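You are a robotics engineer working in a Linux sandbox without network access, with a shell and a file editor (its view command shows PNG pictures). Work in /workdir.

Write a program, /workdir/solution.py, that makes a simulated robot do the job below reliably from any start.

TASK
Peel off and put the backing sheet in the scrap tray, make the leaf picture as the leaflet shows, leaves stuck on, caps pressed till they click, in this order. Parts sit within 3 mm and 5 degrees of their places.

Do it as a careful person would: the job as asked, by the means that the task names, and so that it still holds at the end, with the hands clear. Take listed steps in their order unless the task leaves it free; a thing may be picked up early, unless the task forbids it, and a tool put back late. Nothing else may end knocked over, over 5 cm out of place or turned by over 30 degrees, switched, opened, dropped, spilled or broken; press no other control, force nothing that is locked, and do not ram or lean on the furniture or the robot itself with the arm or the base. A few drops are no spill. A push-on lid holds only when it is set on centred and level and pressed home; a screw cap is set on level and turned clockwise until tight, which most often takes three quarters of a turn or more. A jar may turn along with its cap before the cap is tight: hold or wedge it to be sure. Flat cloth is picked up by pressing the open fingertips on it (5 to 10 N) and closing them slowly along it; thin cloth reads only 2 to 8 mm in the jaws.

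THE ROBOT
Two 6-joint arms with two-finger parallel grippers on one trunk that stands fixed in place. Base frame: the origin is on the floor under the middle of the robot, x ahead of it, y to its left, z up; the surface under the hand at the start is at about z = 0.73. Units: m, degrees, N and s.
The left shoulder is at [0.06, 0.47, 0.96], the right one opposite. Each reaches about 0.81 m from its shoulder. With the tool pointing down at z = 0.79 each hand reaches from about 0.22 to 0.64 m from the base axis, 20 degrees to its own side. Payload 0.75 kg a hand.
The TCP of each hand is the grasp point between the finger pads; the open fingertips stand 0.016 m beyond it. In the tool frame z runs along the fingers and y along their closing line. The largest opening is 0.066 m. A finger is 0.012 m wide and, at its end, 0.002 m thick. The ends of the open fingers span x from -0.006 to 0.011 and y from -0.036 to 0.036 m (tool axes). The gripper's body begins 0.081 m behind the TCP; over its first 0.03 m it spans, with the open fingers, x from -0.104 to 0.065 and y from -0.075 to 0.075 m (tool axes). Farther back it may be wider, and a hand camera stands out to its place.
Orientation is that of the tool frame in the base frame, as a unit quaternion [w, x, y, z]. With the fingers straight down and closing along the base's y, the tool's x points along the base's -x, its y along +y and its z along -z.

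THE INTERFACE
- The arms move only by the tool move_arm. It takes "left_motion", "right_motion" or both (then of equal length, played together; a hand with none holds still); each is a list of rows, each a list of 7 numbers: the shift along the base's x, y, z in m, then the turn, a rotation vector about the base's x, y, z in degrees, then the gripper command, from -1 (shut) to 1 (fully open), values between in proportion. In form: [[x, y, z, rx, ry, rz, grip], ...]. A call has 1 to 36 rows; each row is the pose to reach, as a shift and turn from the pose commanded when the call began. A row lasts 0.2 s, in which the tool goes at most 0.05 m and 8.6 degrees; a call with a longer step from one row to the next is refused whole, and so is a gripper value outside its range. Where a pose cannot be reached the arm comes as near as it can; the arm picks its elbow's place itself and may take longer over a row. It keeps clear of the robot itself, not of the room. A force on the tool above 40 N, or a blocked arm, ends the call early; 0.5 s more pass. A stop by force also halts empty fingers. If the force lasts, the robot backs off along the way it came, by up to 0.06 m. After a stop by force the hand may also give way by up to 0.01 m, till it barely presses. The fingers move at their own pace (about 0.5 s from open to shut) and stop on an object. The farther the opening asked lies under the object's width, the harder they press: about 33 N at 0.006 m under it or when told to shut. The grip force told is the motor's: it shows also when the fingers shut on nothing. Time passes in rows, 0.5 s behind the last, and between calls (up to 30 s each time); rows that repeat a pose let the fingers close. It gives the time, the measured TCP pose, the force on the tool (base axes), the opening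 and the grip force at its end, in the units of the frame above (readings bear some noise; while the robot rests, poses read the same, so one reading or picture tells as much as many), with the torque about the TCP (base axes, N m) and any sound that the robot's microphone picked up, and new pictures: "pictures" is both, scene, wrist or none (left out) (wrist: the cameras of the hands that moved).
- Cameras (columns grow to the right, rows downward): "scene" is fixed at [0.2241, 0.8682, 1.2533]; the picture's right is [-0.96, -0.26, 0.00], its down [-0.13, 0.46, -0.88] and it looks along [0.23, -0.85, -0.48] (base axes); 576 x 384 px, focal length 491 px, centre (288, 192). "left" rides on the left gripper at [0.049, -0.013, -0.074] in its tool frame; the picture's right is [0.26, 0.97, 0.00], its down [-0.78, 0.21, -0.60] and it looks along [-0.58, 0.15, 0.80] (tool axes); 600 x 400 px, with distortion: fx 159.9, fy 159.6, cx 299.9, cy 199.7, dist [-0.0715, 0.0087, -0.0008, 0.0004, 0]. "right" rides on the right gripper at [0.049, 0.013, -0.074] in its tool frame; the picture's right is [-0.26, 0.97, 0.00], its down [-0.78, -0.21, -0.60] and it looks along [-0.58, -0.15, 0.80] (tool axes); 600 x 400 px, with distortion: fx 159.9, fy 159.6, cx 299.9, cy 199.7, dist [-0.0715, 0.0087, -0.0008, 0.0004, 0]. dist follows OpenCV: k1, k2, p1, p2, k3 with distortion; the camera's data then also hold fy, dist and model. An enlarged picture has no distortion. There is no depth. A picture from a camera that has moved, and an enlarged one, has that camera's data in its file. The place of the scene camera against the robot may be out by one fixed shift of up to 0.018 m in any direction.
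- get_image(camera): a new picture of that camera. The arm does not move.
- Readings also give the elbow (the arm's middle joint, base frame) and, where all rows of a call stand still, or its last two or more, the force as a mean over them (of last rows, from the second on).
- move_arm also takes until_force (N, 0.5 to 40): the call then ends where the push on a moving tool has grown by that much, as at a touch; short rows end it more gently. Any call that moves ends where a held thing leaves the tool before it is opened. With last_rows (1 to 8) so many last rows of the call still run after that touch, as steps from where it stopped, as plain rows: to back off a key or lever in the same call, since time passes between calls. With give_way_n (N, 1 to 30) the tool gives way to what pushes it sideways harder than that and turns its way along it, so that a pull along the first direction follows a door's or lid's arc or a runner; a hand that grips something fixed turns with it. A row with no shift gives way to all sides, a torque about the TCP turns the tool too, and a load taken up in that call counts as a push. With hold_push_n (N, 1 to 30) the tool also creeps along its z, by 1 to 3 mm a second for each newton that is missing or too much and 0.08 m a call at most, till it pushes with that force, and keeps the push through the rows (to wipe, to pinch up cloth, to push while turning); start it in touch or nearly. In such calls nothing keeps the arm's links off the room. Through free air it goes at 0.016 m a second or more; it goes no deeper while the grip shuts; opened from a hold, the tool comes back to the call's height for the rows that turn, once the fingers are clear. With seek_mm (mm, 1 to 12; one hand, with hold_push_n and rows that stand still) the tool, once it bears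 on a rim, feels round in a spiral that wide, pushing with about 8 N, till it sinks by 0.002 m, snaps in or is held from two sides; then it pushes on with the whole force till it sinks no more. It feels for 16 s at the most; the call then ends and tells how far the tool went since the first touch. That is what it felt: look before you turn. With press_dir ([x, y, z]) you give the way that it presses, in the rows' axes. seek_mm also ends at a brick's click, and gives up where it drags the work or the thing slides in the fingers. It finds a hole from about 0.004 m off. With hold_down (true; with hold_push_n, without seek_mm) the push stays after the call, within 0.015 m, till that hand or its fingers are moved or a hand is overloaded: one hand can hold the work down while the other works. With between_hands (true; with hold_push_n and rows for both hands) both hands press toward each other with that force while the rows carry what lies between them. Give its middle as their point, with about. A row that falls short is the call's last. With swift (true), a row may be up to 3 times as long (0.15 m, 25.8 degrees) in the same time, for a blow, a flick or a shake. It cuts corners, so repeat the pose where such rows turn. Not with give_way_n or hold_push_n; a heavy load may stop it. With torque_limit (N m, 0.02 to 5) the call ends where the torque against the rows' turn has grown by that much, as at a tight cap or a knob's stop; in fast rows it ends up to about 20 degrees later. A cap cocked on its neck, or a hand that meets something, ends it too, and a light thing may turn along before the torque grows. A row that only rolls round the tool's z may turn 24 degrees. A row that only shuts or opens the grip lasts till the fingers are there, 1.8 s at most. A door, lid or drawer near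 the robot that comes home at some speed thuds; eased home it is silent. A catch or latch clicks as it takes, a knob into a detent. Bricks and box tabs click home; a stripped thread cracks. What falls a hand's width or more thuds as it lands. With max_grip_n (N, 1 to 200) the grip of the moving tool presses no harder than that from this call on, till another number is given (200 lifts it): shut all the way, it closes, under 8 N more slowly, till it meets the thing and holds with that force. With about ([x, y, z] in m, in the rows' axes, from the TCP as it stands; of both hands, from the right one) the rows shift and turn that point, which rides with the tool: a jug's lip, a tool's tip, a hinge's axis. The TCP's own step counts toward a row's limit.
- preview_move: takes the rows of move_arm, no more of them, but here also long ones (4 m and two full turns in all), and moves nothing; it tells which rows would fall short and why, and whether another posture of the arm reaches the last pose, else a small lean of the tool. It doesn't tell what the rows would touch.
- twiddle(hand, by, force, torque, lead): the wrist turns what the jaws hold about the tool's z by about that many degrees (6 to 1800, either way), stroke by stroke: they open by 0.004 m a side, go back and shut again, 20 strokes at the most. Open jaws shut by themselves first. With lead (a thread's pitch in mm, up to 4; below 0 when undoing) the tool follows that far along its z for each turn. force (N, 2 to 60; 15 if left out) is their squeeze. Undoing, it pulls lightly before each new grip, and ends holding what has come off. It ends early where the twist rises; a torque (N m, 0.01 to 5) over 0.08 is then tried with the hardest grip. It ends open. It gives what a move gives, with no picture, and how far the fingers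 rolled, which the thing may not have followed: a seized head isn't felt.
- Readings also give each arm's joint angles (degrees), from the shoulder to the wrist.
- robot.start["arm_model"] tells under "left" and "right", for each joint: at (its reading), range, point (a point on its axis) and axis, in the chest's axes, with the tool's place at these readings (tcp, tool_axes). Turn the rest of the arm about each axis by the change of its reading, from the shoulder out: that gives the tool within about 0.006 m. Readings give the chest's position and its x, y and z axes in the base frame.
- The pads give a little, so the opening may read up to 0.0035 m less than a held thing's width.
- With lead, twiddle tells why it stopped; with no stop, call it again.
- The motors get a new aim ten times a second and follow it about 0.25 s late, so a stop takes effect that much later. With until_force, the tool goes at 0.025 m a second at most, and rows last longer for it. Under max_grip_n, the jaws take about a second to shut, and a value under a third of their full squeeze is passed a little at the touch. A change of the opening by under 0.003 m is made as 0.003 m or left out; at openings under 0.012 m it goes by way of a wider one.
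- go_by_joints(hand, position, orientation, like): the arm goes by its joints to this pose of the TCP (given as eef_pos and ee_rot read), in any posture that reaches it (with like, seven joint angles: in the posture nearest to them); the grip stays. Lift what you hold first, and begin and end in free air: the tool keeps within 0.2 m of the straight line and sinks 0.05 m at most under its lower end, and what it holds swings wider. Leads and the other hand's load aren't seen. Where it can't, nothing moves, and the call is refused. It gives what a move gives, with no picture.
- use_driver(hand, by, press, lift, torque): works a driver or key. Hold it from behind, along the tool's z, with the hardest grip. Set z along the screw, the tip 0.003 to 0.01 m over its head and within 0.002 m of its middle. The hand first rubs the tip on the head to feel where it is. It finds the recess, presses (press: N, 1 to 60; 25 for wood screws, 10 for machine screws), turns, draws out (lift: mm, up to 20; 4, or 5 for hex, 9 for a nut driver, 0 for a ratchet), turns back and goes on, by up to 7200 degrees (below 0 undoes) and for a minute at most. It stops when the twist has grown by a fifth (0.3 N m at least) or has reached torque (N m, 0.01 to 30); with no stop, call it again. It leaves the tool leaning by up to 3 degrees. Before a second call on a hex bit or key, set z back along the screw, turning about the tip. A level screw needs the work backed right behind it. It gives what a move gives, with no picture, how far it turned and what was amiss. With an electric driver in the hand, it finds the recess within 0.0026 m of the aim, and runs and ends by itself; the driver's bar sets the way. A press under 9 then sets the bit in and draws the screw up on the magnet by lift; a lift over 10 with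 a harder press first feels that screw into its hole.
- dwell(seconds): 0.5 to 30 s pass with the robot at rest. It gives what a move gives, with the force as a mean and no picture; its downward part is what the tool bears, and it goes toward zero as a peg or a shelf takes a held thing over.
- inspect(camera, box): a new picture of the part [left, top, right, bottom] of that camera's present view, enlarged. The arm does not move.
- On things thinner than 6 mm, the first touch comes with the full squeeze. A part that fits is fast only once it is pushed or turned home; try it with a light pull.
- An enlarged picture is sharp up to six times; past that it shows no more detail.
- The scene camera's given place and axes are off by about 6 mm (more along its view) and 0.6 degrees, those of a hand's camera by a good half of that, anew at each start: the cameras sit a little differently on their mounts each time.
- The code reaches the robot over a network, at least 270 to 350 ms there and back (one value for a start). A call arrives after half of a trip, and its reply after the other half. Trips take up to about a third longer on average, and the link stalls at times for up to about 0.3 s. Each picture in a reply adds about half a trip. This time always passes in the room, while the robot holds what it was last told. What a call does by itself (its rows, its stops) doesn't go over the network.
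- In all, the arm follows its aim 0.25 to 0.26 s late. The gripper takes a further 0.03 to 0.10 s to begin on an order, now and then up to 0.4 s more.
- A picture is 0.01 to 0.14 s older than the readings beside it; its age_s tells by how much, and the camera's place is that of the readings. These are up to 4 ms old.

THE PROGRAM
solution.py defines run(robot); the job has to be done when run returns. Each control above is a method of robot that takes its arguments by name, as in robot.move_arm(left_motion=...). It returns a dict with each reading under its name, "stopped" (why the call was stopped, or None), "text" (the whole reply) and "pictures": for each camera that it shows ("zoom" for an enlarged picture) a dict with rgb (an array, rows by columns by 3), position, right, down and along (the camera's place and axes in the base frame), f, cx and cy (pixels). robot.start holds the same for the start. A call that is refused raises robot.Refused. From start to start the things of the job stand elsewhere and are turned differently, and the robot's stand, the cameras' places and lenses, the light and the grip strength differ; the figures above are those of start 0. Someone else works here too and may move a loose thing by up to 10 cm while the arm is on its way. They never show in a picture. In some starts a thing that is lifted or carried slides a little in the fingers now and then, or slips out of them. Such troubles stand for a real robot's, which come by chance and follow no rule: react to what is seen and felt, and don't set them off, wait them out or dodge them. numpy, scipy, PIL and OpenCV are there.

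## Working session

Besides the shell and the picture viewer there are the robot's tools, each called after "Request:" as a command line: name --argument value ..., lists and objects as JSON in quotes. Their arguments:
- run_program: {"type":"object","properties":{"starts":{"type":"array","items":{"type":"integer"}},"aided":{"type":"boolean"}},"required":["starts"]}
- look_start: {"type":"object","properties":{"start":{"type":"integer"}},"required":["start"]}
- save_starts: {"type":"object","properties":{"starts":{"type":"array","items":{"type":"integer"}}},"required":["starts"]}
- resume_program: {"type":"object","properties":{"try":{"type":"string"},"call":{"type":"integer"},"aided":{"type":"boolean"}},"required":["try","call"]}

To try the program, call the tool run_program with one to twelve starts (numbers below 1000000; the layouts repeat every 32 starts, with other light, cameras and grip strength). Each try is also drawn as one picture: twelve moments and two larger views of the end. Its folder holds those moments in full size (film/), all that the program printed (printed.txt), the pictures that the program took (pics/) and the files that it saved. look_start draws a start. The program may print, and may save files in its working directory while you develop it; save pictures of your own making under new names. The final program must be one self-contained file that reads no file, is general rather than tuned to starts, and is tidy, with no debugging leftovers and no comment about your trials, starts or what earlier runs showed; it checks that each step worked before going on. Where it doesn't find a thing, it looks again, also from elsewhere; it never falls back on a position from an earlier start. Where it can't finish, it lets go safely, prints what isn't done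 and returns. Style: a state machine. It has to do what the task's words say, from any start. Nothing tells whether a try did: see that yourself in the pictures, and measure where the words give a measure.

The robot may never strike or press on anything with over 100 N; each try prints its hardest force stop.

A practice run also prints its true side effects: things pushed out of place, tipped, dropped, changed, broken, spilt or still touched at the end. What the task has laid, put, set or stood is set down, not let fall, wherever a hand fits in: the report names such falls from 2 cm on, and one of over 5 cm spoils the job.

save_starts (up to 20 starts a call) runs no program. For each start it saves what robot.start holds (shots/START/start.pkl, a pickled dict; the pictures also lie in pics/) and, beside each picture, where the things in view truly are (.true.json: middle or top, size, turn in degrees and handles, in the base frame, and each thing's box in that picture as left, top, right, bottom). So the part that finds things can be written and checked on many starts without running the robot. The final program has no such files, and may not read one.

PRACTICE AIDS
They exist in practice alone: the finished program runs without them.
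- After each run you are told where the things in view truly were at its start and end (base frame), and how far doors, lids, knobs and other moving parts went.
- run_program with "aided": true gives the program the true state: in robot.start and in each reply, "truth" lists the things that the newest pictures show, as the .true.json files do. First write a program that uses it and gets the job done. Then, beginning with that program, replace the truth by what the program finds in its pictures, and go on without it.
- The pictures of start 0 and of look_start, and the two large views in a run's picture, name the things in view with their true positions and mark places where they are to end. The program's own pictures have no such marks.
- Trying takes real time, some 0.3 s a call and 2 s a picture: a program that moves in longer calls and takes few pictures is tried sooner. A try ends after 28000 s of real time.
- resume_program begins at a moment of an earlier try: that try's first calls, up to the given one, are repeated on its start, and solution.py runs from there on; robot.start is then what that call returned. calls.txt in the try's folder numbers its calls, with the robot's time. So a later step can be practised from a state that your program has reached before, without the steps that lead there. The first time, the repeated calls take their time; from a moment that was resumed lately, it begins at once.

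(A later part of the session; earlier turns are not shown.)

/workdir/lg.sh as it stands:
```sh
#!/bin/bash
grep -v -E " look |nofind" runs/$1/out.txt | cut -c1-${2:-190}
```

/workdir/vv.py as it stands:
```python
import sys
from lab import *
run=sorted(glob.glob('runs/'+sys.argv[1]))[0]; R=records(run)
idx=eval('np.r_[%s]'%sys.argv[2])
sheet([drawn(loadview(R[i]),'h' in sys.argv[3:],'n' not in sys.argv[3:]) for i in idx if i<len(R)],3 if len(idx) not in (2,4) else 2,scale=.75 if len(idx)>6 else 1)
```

View /tmp/m.png

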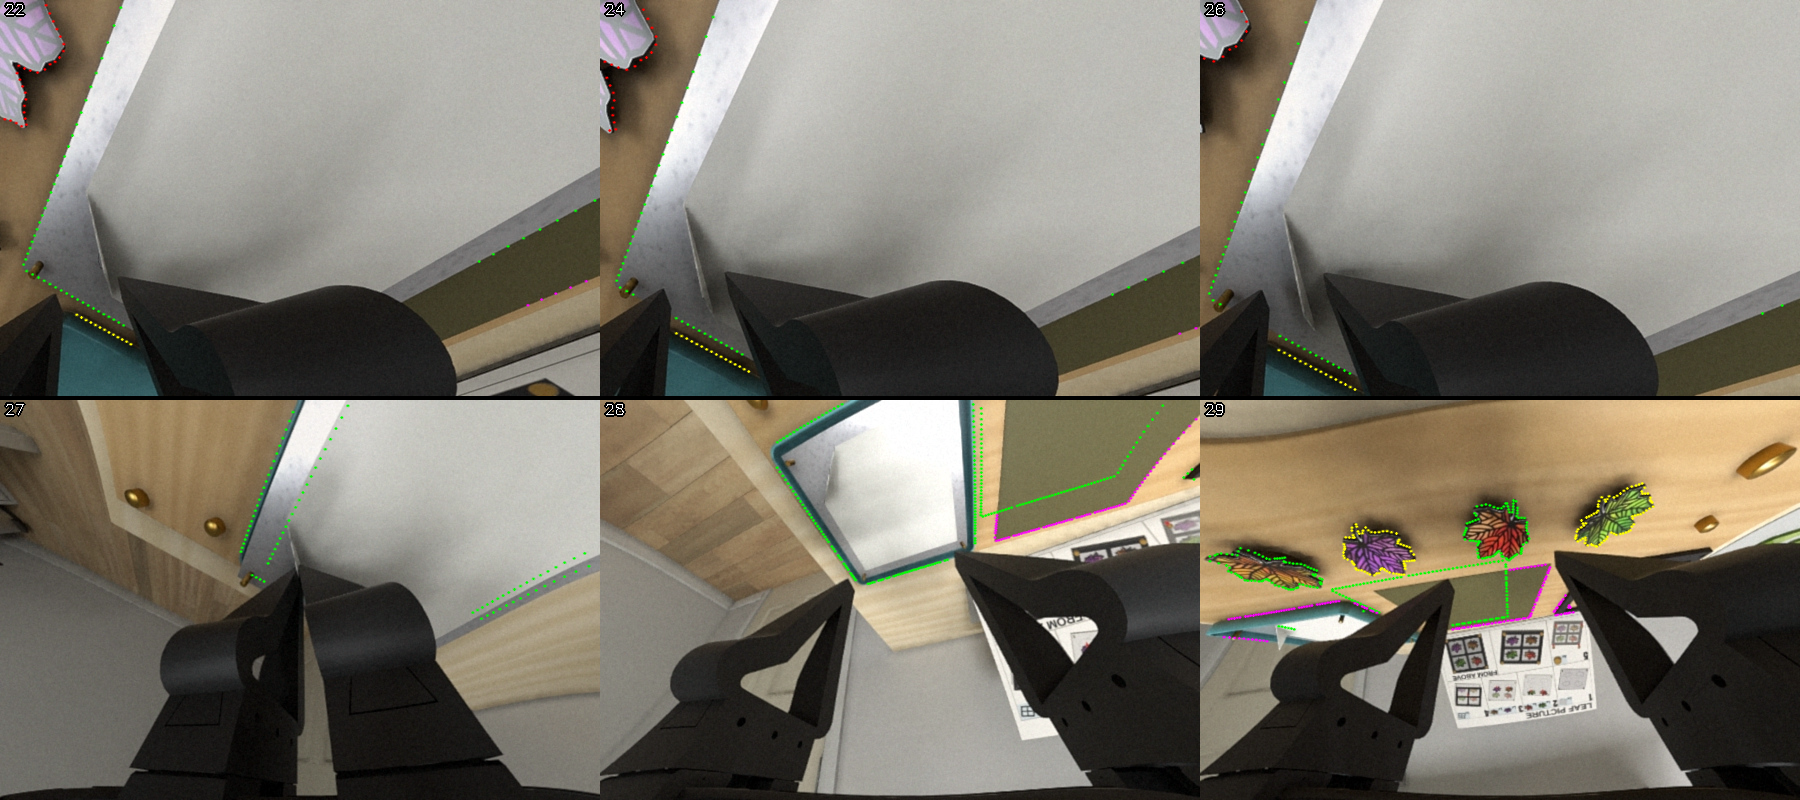

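```bash
cd /workdir; grep -n -A9 "REACH_FOR c411\|REACH_FOR c819" runs/039_start4/out.txt | cut -c1-150; grep -n -B3 "find cap.*379" runs/039_start4/out.txt | head -5 | cut -c1-150; ./lg.sh 039_start28 150 | grep -v "nudge\|fingers\|sink\|SLOW\|start \[" | grep -E "cap|Setback|BACK|SURVEY" | head -70
```

```text
138:  REACH_FOR c411 t598.9 cap left cost 0.05 tilt 0>0 head -70>-52 to [-113.  108.   20.] y-49 l0
139-      look 122 l [ 1.1  1.3 -1.4  0.2  0.1  0.3] cap0.74/78 
140-    find cap 0.78/52 [-141.  379.   -4.] y3 l0 0.4s
141-      look 124 l [ 0.2 -0.3 -0.1 -0.3  0.1 -0.2] cap0.73/84 
142-      look 126 l [ 0.3  0.1  0.1 -0.  -0.1 -0.1] cap0.75/88 
143-    picked gap 0.0138 [ 0.9  0.   0.3 -0.   0.5 -0.5]
144-      look 128 l [-1.9 -1.2  2.6  0.2  0.2 -0.2] pin0.60/18 cap0.91/12 H[-0.1  0.2 -0.4  0.   1.5  0. ]
145-      look 130 l [ 0.   0.3  0.3  0.  -0.  -0.1] cap0.84/15 H[ 0.1  0.2 -0.4  0.   1.9  0. ]
146-      look 132 l [ 0.7  0.2  0.2 -0.1 -0.2 -0.2] cap0.92/15 H[ 0.2  0.1 -0.8  0.   2.9 -0. ]
147-      look 134 l [-0.5  0.3  0.   0.   0.  -0.1] cap0.95/15 H[ 0.3  0.1 -0.7  0.   2.9 -0. ]
--
242:  REACH_FOR c819 t1145.0 cap left cost 0.13 tilt 6>6 head -70>-43 to [22. 79. 20.] y-40 l0
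243-      look 227 l [ 1.6  0.6 -0.7  0.  -0.2 -0.5] mat0.68/32 red0.30/26 fra0.48/34 cap0.67/77 
244-    find cap 0.77/52 [-138.  379.   -4.] y3 l0 0.3s
245-      look 229 l [ 0.5  0.9 -1.2  0.2 -0.1 -0. ] mat0.87/27 fra0.13/30 cap0.76/82 
246-      look 231 l [ 0.4  0.1 -0.4 -0.2 -0.  -0.3] mat0.85/28 red0.14/26 fra0.11/30 cap0.75/87 
247-    picked gap 0.0138 [ 0.4 -0.  -0.4 -0.   0.4 -0.3]
248-      look 233 l [-1.4 -0.2  0.8  0.1  0.1 -0.5] mat0.79/33 pin0.49/20 gre0.42/56 cap0.88/11 H[-0.1  0.3 -0.4  0.   0.9  0. ]
249-      look 235 l [ 0.2 -0.3  0.2 -0.  -0.   0.1] mat0.77/34 gre0.57/74 cap0.76/13 H[-0.2  0.3 -0.5 -0.   0.9 -0. ]
250-      look 237 l [ 0.  -0.3 -0.  -0.1 -0.1  0.1] mat0.75/33 gre0.61/73 cap0.71/13 H[-0.2  0.3 -0.6 -0.   1.  -0. ]
251-    sink 5 [ 0.6 -0.5 11.1  0.2 -0.2  0.3] [ 1.4 -1.1  9.8 -0.  -0.5  0.2]
23-    find green leaf 0.65/96 [-170.  135.   13.] y15 l0 1.4s
24-      nofind cap  0.0s
25-      look 13 l [ 0.8  1.1  0.1  0.2 -0.  -0.2] fra0.84/319 red0.46/68 gre0.59/120 
26:    find cap 0.86/52 [-141.  379.   -4.] y3 l0 1.8s
--
SURVEY c0 tNone 
    find cap 0.41/48 [-254.  -84.   -4.] y1 l0 1.3s
    find cap 0.65/48 [-211. -273.    5.] y1 l0 1.8s
    find cap 0.86/51 [-185.  216.    5.] y1 l0 2.4s
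    find cap 0.75/49 [-231.  337.    5.] y1 l0 2.7s
  REACH_FOR c350 t494.5 cap left cost 0.01 tilt 0>0 head -40>-51 to [-122.  120.   20.] y-50 l0
    find cap 0.85/51 [-185.  216.    5.] y1 l0 0.6s
  BACK_OFF c360 t510.4 
  REACH_FOR c361 t513.4 cap right cost 0.13 tilt -18>-18 head 20>19 to [-122.  -46.   20.] y20 l0
    find cap 0.77/49 [-211. -273.    5.] y1 l0 0.4s
  REACH_FOR c406 t574.8 cap left cost 0.24 tilt -24>-24 head 10>89 to [ 46. 119.  20.] y90 l0
    find cap 0.72/41 [-231.  337.    5.] y1 l0 0.4s
  REACH_FOR c454 t640.8 cap right cost 0.47 tilt -30>-30 head -10>-70 to [-162.   99.    5.] y-69 l0
    find cap 0.53/63 [-254.  -84.   -4.] y-179 l180 0.4s
!! Setback: the cap lies otherwise than it seemed
  BACK_OFF c461 t658.2 
  REACH_FOR c462 t661.5 cap right cost 0.18 tilt -30>42 head -10>-40 to [-138.  -99.    8.] y170 l108
    find cap 0.51/68 [-255.  -84.   -4.] y-179 l180 0.4s
    find cap 0.74/53 [-138.  -95.    6.] y139 l90 1.0s
  REACH_FOR c503 t713.0 cap right cost 0.09 tilt 42>-30 head -42>-40 to [-138.  -99.    7.] y141 l18
    find cap 0.79/54 [-138.  -95.    6.] y139 l90 0.6s
    find cap 0.90/14 [-120.  -42.   12.] y-179 l180 1.0s
  REACH_FOR c554 t783.2 cap right cost 2.73 tilt 12>-30 head -50>-40 to [-138.  -99.    8.] y-161 l138
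    find cap 0.45/6 [-120.  -50.   12.] y-179 l180 1.0s
!! Setback: the right hand doesn't get where it should
  BACK_OFF c576 t817.3 
  REACH_FOR c577 t819.4 cap left cost 14.88 tilt -30>42 head 60>40 to [-138.  165.    8.] y141 l108
!! Setback: no hand can take the cap where it should go
  BACK_OFF c577 t819.4 
  REACH_FOR c578 t822.8 cap left cost 14.88 tilt -30>42 head 60>40 to [-138.  165.    8.] y141 l108
!! Setback: no hand can take the cap where it should go
  BACK_OFF c578 t822.8 
SURVEY c579 t825.9 
    find cap 0.72/51 [-133. -100.    5.] y1 l0 1.0s
    find cap 0.76/49 [-214.  128.    5.] y1 l0 1.1s
  REACH_FOR c599 t858.1 cap left cost 0.13 tilt -18>-18 head -30>-31 to [-123.  118.   20.] y-30 l0
    find cap 0.74/49 [-214.  128.    5.] y1 l0 0.4s
  REACH_FOR c704 t983.9 cap right cost 0.15 tilt 18>18 head 20>39 to [ 44. -48.  20.] y40 l0
    find cap 0.82/54 [-133. -100.    5.] y1 l0 0.4s
!! Setback: the cap doesn't go over the pin
  BACK_OFF c888 t1200.7 
    find cap 0.86/12 [-118.  -46.   12.] y-179 l180 1.0s
  REACH_FOR c900 t1217.3 cap right cost 2.83 tilt 0>42 head -50>-40 to [-138.  -99.    8.] y-161 l138
!! Setback: the cap isn't where it was
  BACK_OFF c905 t1230.1 
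    find cap 0.62/50 [-133.  -99.    5.] y1 l0 1.2s
  REACH_FOR c912 t1241.7 cap right cost 0.15 tilt 18>18 head 20>40 to [ 45. -48.  20.] y40 l0
    find cap 0.82/53 [-132.  -99.    5.] y1 l0 0.4s
!! Setback: the cap doesn't go over the pin
  BACK_OFF c1079 t1438.4 
    find cap 0.90/15 [-118.  -46.   12.] y-179 l180 0.9s
  REACH_FOR c1091 t1455.4 cap right cost 2.85 tilt 6>-30 head -50>-40 to [-138.  -99.    8.] y-163 l144
!! Setback: the cap isn't where it was
  BACK_OFF c1096 t1467.9 
SURVEY c1097 t1471.0 
    find cap 0.69/51 [-134.  -99.    5.] y1 l0 0.9s
  REACH_FOR c1105 t1482.0 cap right cost 0.15 tilt 18>18 head 20>40 to [ 46. -48.  20.] y41 l0
    find cap 0.82/53 [-133.  -99.    5.] y1 l0 0.4s
!! Setback: the cap doesn't go over the pin
  BACK_OFF c1311 t1720.8 
    find cap 0.78/10 [-117.  -47.   12.] y-179 l180 1.1s
  REACH_FOR c1323 t1737.6 cap right cost 2.94 tilt 0>42 head -50>-40 to [-138.  -99.    8.] y-161 l138
!! Setback: the cap isn't where it was
  BACK_OFF c1328 t1750.4 
    find cap 0.62/50 [-133.  -97.    5.] y1 l0 0.9s
  REACH_FOR c1335 t1762.1 cap right cost 0.15 tilt 18>18 head 80>40 to [ 46. -47.  20.] y41 l0
    find cap 0.58/53 [-133.  -95.    5.] y1 l0 0.4s
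!! Setback: the right hand doesn't get where it should
  BACK_OFF c1369 t1808.2 
    find cap 0.56/52 [-132.  -93.    5.] y1 l0 0.9s
```

```bash
cd /workdir; grep -n -E "look|find cap|REACH" runs/039_start28/out.txt | grep -A22 "c454 " | cut -c1-140;  grep -n -E "look|find cap|REACH" runs/039_start28/out.txt | grep -A12 "c503 \|c704 " | cut -c1-140; python vv.py '039_start4' 121,122,124,126,130,134 n
```

```text
165:  REACH_FOR c454 t640.8 cap right cost 0.47 tilt -30>-30 head -10>-70 to [-162.   99.    5.] y-69 l0
166:      look 128 r [-0.5  0.7  0.3  0.1 -0.2  0.1] cap0.18/70 
167:    find cap 0.53/63 [-254.  -84.   -4.] y-179 l180 0.4s
171:  REACH_FOR c462 t661.5 cap right cost 0.18 tilt -30>42 head -10>-40 to [-138.  -99.    8.] y170 l108
172:      look 130 r [ 0.7  1.3 -0.   0.2 -0.3 -0.2] cap0.30/100 
173:    find cap 0.51/68 [-255.  -84.   -4.] y-179 l180 0.4s
174:      look 132 r [ 0.1 -0.  -0.4 -0.1 -0.1  0. ] cap0.34/101 
175:      look 134 r [-0.1  0.  -0.2  0.  -0.2  0.2] scr0.00/31 cap0.29/110 
177:      look 136 r [-1.2  1.   0.6  0.4 -0.1 -0.6] gre0.05/26 pur0.07/51 cap0.55/40 H[ 0.9 -0.  -1.4  0.   1.4 -0. ]
178:      look 138 r [-0.5  0.7  0.7 -0.  -0.1  0.3] mat0.84/35 pur0.10/49 cap0.28/28 cap0.65/38 H[ 0.9 -0.  -1.4  0.   1.4 -0. ]
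179:      look 140 r [-0.3 -0.5  1.  -0.2  0.3  0.2] mat0.92/61 gre0.03/34 pur0.09/61 cap0.42/38 
180:    find cap 0.74/53 [-138.  -95.    6.] y139 l90 1.0s
182:  REACH_FOR c503 t713.0 cap right cost 0.09 tilt 42>-30 head -42>-40 to [-138.  -99.    7.] y141 l18
183:      look 142 r [ 0.4 -0.   0.1  0.1 -0.1 -0.2] mat0.95/59 gre0.05/39 pur0.32/62 cap0.52/86 
184:    find cap 0.79/54 [-138.  -95.    6.] y139 l90 0.6s
185:      look 144 r [-0.3  0.3 -0.2  0.5 -0.2 -0.2] scr0.53/36 pur0.06/55 cap0.38/27 cap0.49/86 
186:      look 146 r [ 0.1  0.5 -0.2  0.4 -0.1 -0.1] scr0.36/39 pur0.09/33 cap0.45/85 
188:      look 148 r [-1.4 -1.5 -1.6 -0.2  0.4  0.2] gre0.62/45 pur0.66/83 fra0.10/49 cap0.95/21 H[ 0.7 -0.2 -1.1 -0.  -5.3  0. ]
189:      look 150 r [-0.4 -0.2  0.1  0.2  0.3 -0.2] gre0.71/36 pur0.62/84 fra0.06/55 cap0.97/22 H[ 0.6 -0.5 -1.4 -0.  -5.1 -0. ]
204:      look 152 r [ 0.3 -0.7  0.  -0.1 -0.2  0.4] gre0.71/27 ora0.57/35 pur0.71/68 fra0.02/53 cap0.76/53 
205:      nofind cap  0.0s
206:      look 154 r [ 0.4 -0.7  0.5 -0.2 -0.1  0.1] mat0.90/101 scr0.80/201 bac0.58/202 gre0.42/33 ora0.44/44 pur0.32/99 fra0.67/115 
207:    find cap 0.90/14 [-120.  -42.   12.] y-179 l180 1.0s
182:  REACH_FOR c503 t713.0 cap right cost 0.09 tilt 42>-30 head -42>-40 to [-138.  -99.    7.] y141 l18
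183:      look 142 r [ 0.4 -0.   0.1  0.1 -0.1 -0.2] mat0.95/59 gre0.05/39 pur0.32/62 cap0.52/86 
184:    find cap 0.79/54 [-138.  -95.    6.] y139 l90 0.6s
185:      look 144 r [-0.3  0.3 -0.2  0.5 -0.2 -0.2] scr0.53/36 pur0.06/55 cap0.38/27 cap0.49/86 
186:      look 146 r [ 0.1  0.5 -0.2  0.4 -0.1 -0.1] scr0.36/39 pur0.09/33 cap0.45/85 
188:      look 148 r [-1.4 -1.5 -1.6 -0.2  0.4  0.2] gre0.62/45 pur0.66/83 fra0.10/49 cap0.95/21 H[ 0.7 -0.2 -1.1 -0.  -5.3  0. ]
189:      look 150 r [-0.4 -0.2  0.1  0.2  0.3 -0.2] gre0.71/36 pur0.62/84 fra0.06/55 cap0.97/22 H[ 0.6 -0.5 -1.4 -0.  -5.1 -0. ]
204:      look 152 r [ 0.3 -0.7  0.  -0.1 -0.2  0.4] gre0.71/27 ora0.57/35 pur0.71/68 fra0.02/53 cap0.76/53 
205:      nofind cap  0.0s
206:      look 154 r [ 0.4 -0.7  0.5 -0.2 -0.1  0.1] mat0.90/101 scr0.80/201 bac0.58/202 gre0.42/33 ora0.44/44 pur0.32/99 fra0.67/115 
207:    find cap 0.90/14 [-120.  -42.   12.] y-179 l180 1.0s
209:  REACH_FOR c554 t783.2 cap right cost 2.73 tilt 12>-30 head -50>-40 to [-138.  -99.    8.] y-161 l138
210:      look 156 r [ 0.3  0.  -2.1  0.3  0.4  0.2] mat0.82/36 scr0.79/42 bac0.30/26 red0.33/52 pur0.62/133 fra0.17/67 cap0.57/40 
--
274:  REACH_FOR c704 t983.9 cap right cost 0.15 tilt 18>18 head 20>39 to [ 44. -48.  20.] y40 l0
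275:      look 194 r [-1.8  1.3  0.8  0.2 -0.1 -0.1] mat0.60/42 scr0.69/69 cap0.57/82 
276:    find cap 0.82/54 [-133. -100.    5.] y1 l0 0.4s
277:      look 196 r [ 0.1  0.6  0.2  0.1  0.  -0.1] mat0.72/55 scr0.58/65 cap0.52/86 
278:      look 198 r [-0.2 -0.2 -0.7 -0.1  0.1 -0.1] mat0.69/48 scr0.55/56 cap0.56/87 
280:      look 200 r [ 1.9 -2.6  0.5 -0.4 -0.2  0.2] mat0.95/40 pin0.29/20 red0.47/35 gre0.42/95 fra0.69/46 scr0.38/27 cap0.95/13 H[-0.3 -0.
281:      look 202 r [ 0.4 -0.3 -0.5  0.  -0.3  0. ] mat0.96/45 pin0.02/1 gre0.43/87 fra0.71/52 scr0.42/32 cap0.72/22 H[ 0.4 -0.3 -2.1  0.  
296:      look 204 r [-0.8 -0.6 -0.3 -0.1  0.1  0.1] mat0.98/38 gre0.40/90 fra0.74/51 scr0.43/34 cap0.80/22 H[ 0.7 -0.2 -2.9 -0.  -2.2 -0. ]
297:      look 206 r [ 0.5  0.2 -0.2  0.1 -0.3  0. ] mat0.98/40 gre0.40/89 fra0.72/49 scr0.43/32 cap0.77/23 H[ 0.8 -0.2 -2.8 -0.  -1.9 -0. ]
299:      look 208 r [ 0.7  0.2  0.3 -0.  -0.4  0.2] mat0.96/42 pin0.01/2 gre0.42/93 ora0.62/27 fra0.70/52 scr0.45/33 cap0.78/23 H[ 0.9 -0.2
300:      look 210 r [ 0.5 -0.   0.4  0.  -0.2  0.1] mat0.98/45 pin0.23/6 gre0.42/90 ora0.57/29 fra0.74/53 scr0.45/33 cap0.91/22 H[ 0.6 -0.2
301:      look 212 r [-0.1 -0.1 -0.2 -0.   0.   0. ] mat0.94/45 gre0.44/94 ora0.55/29 fra0.70/52 scr0.59/32 cap0.80/22 H[ 0.7 -0.2 -2.9 -0. 
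303:      look 214 r [-0.2 -0.4  0.2 -0.1  0.1 -0. ] mat0.97/41 gre0.47/90 ora0.60/29 fra0.72/54 scr0.61/34 cap0.79/22 H[ 0.7 -0.2 -2.9 -0. 
```

View /tmp/m.png

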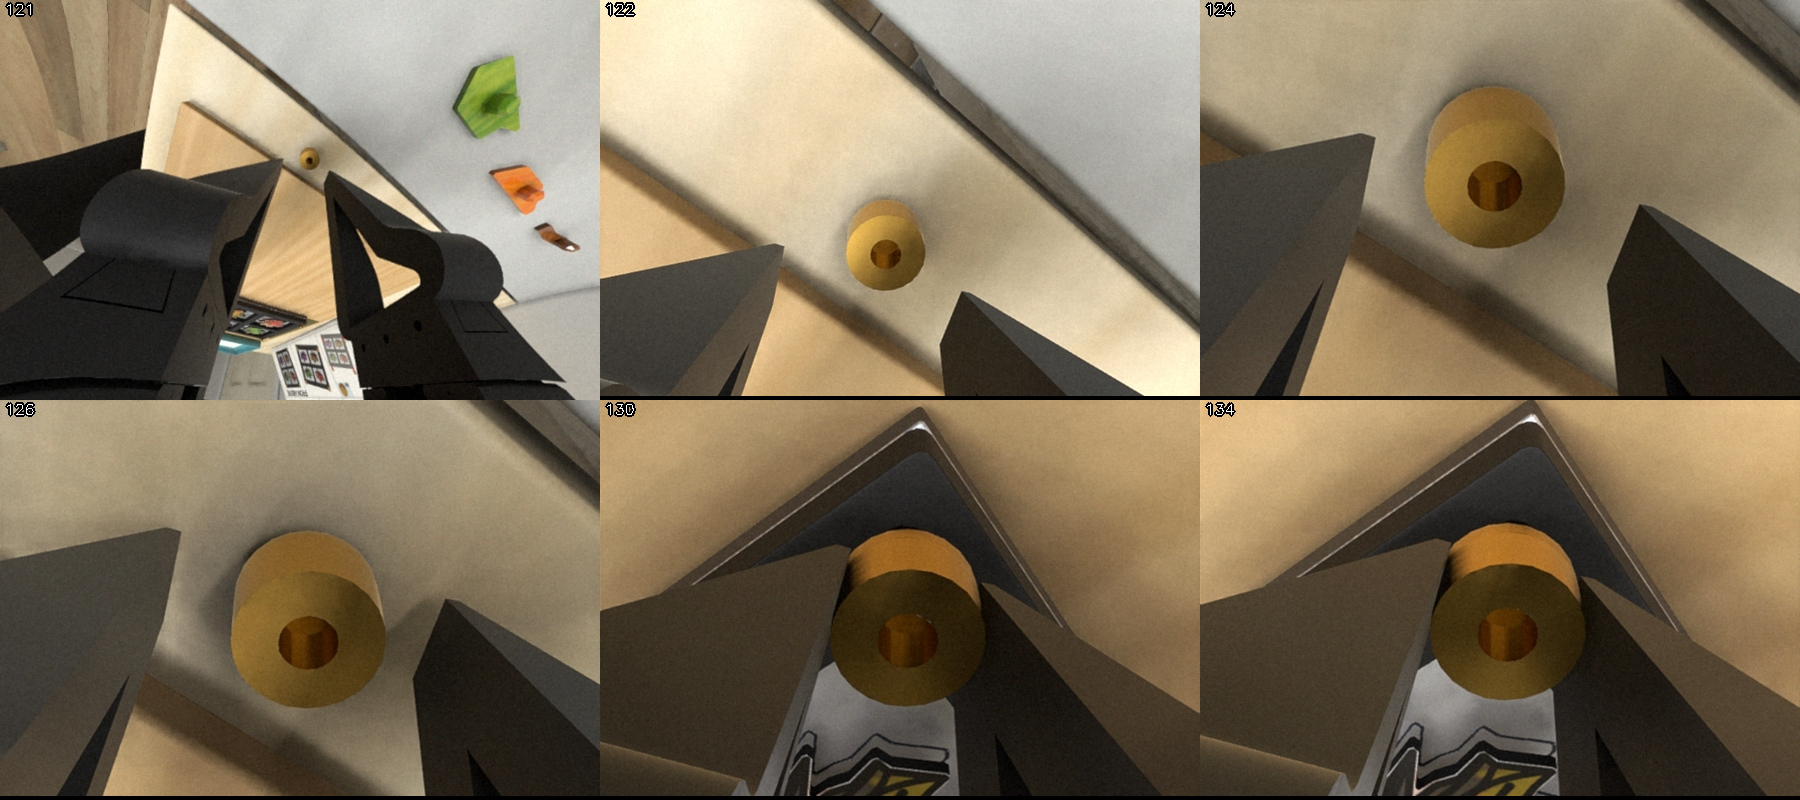

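```bash
cd /workdir; python vv.py '039_start28' 128,134,138,140,142,146,150,152,194,198,200,206
```

```text
(no output)
```

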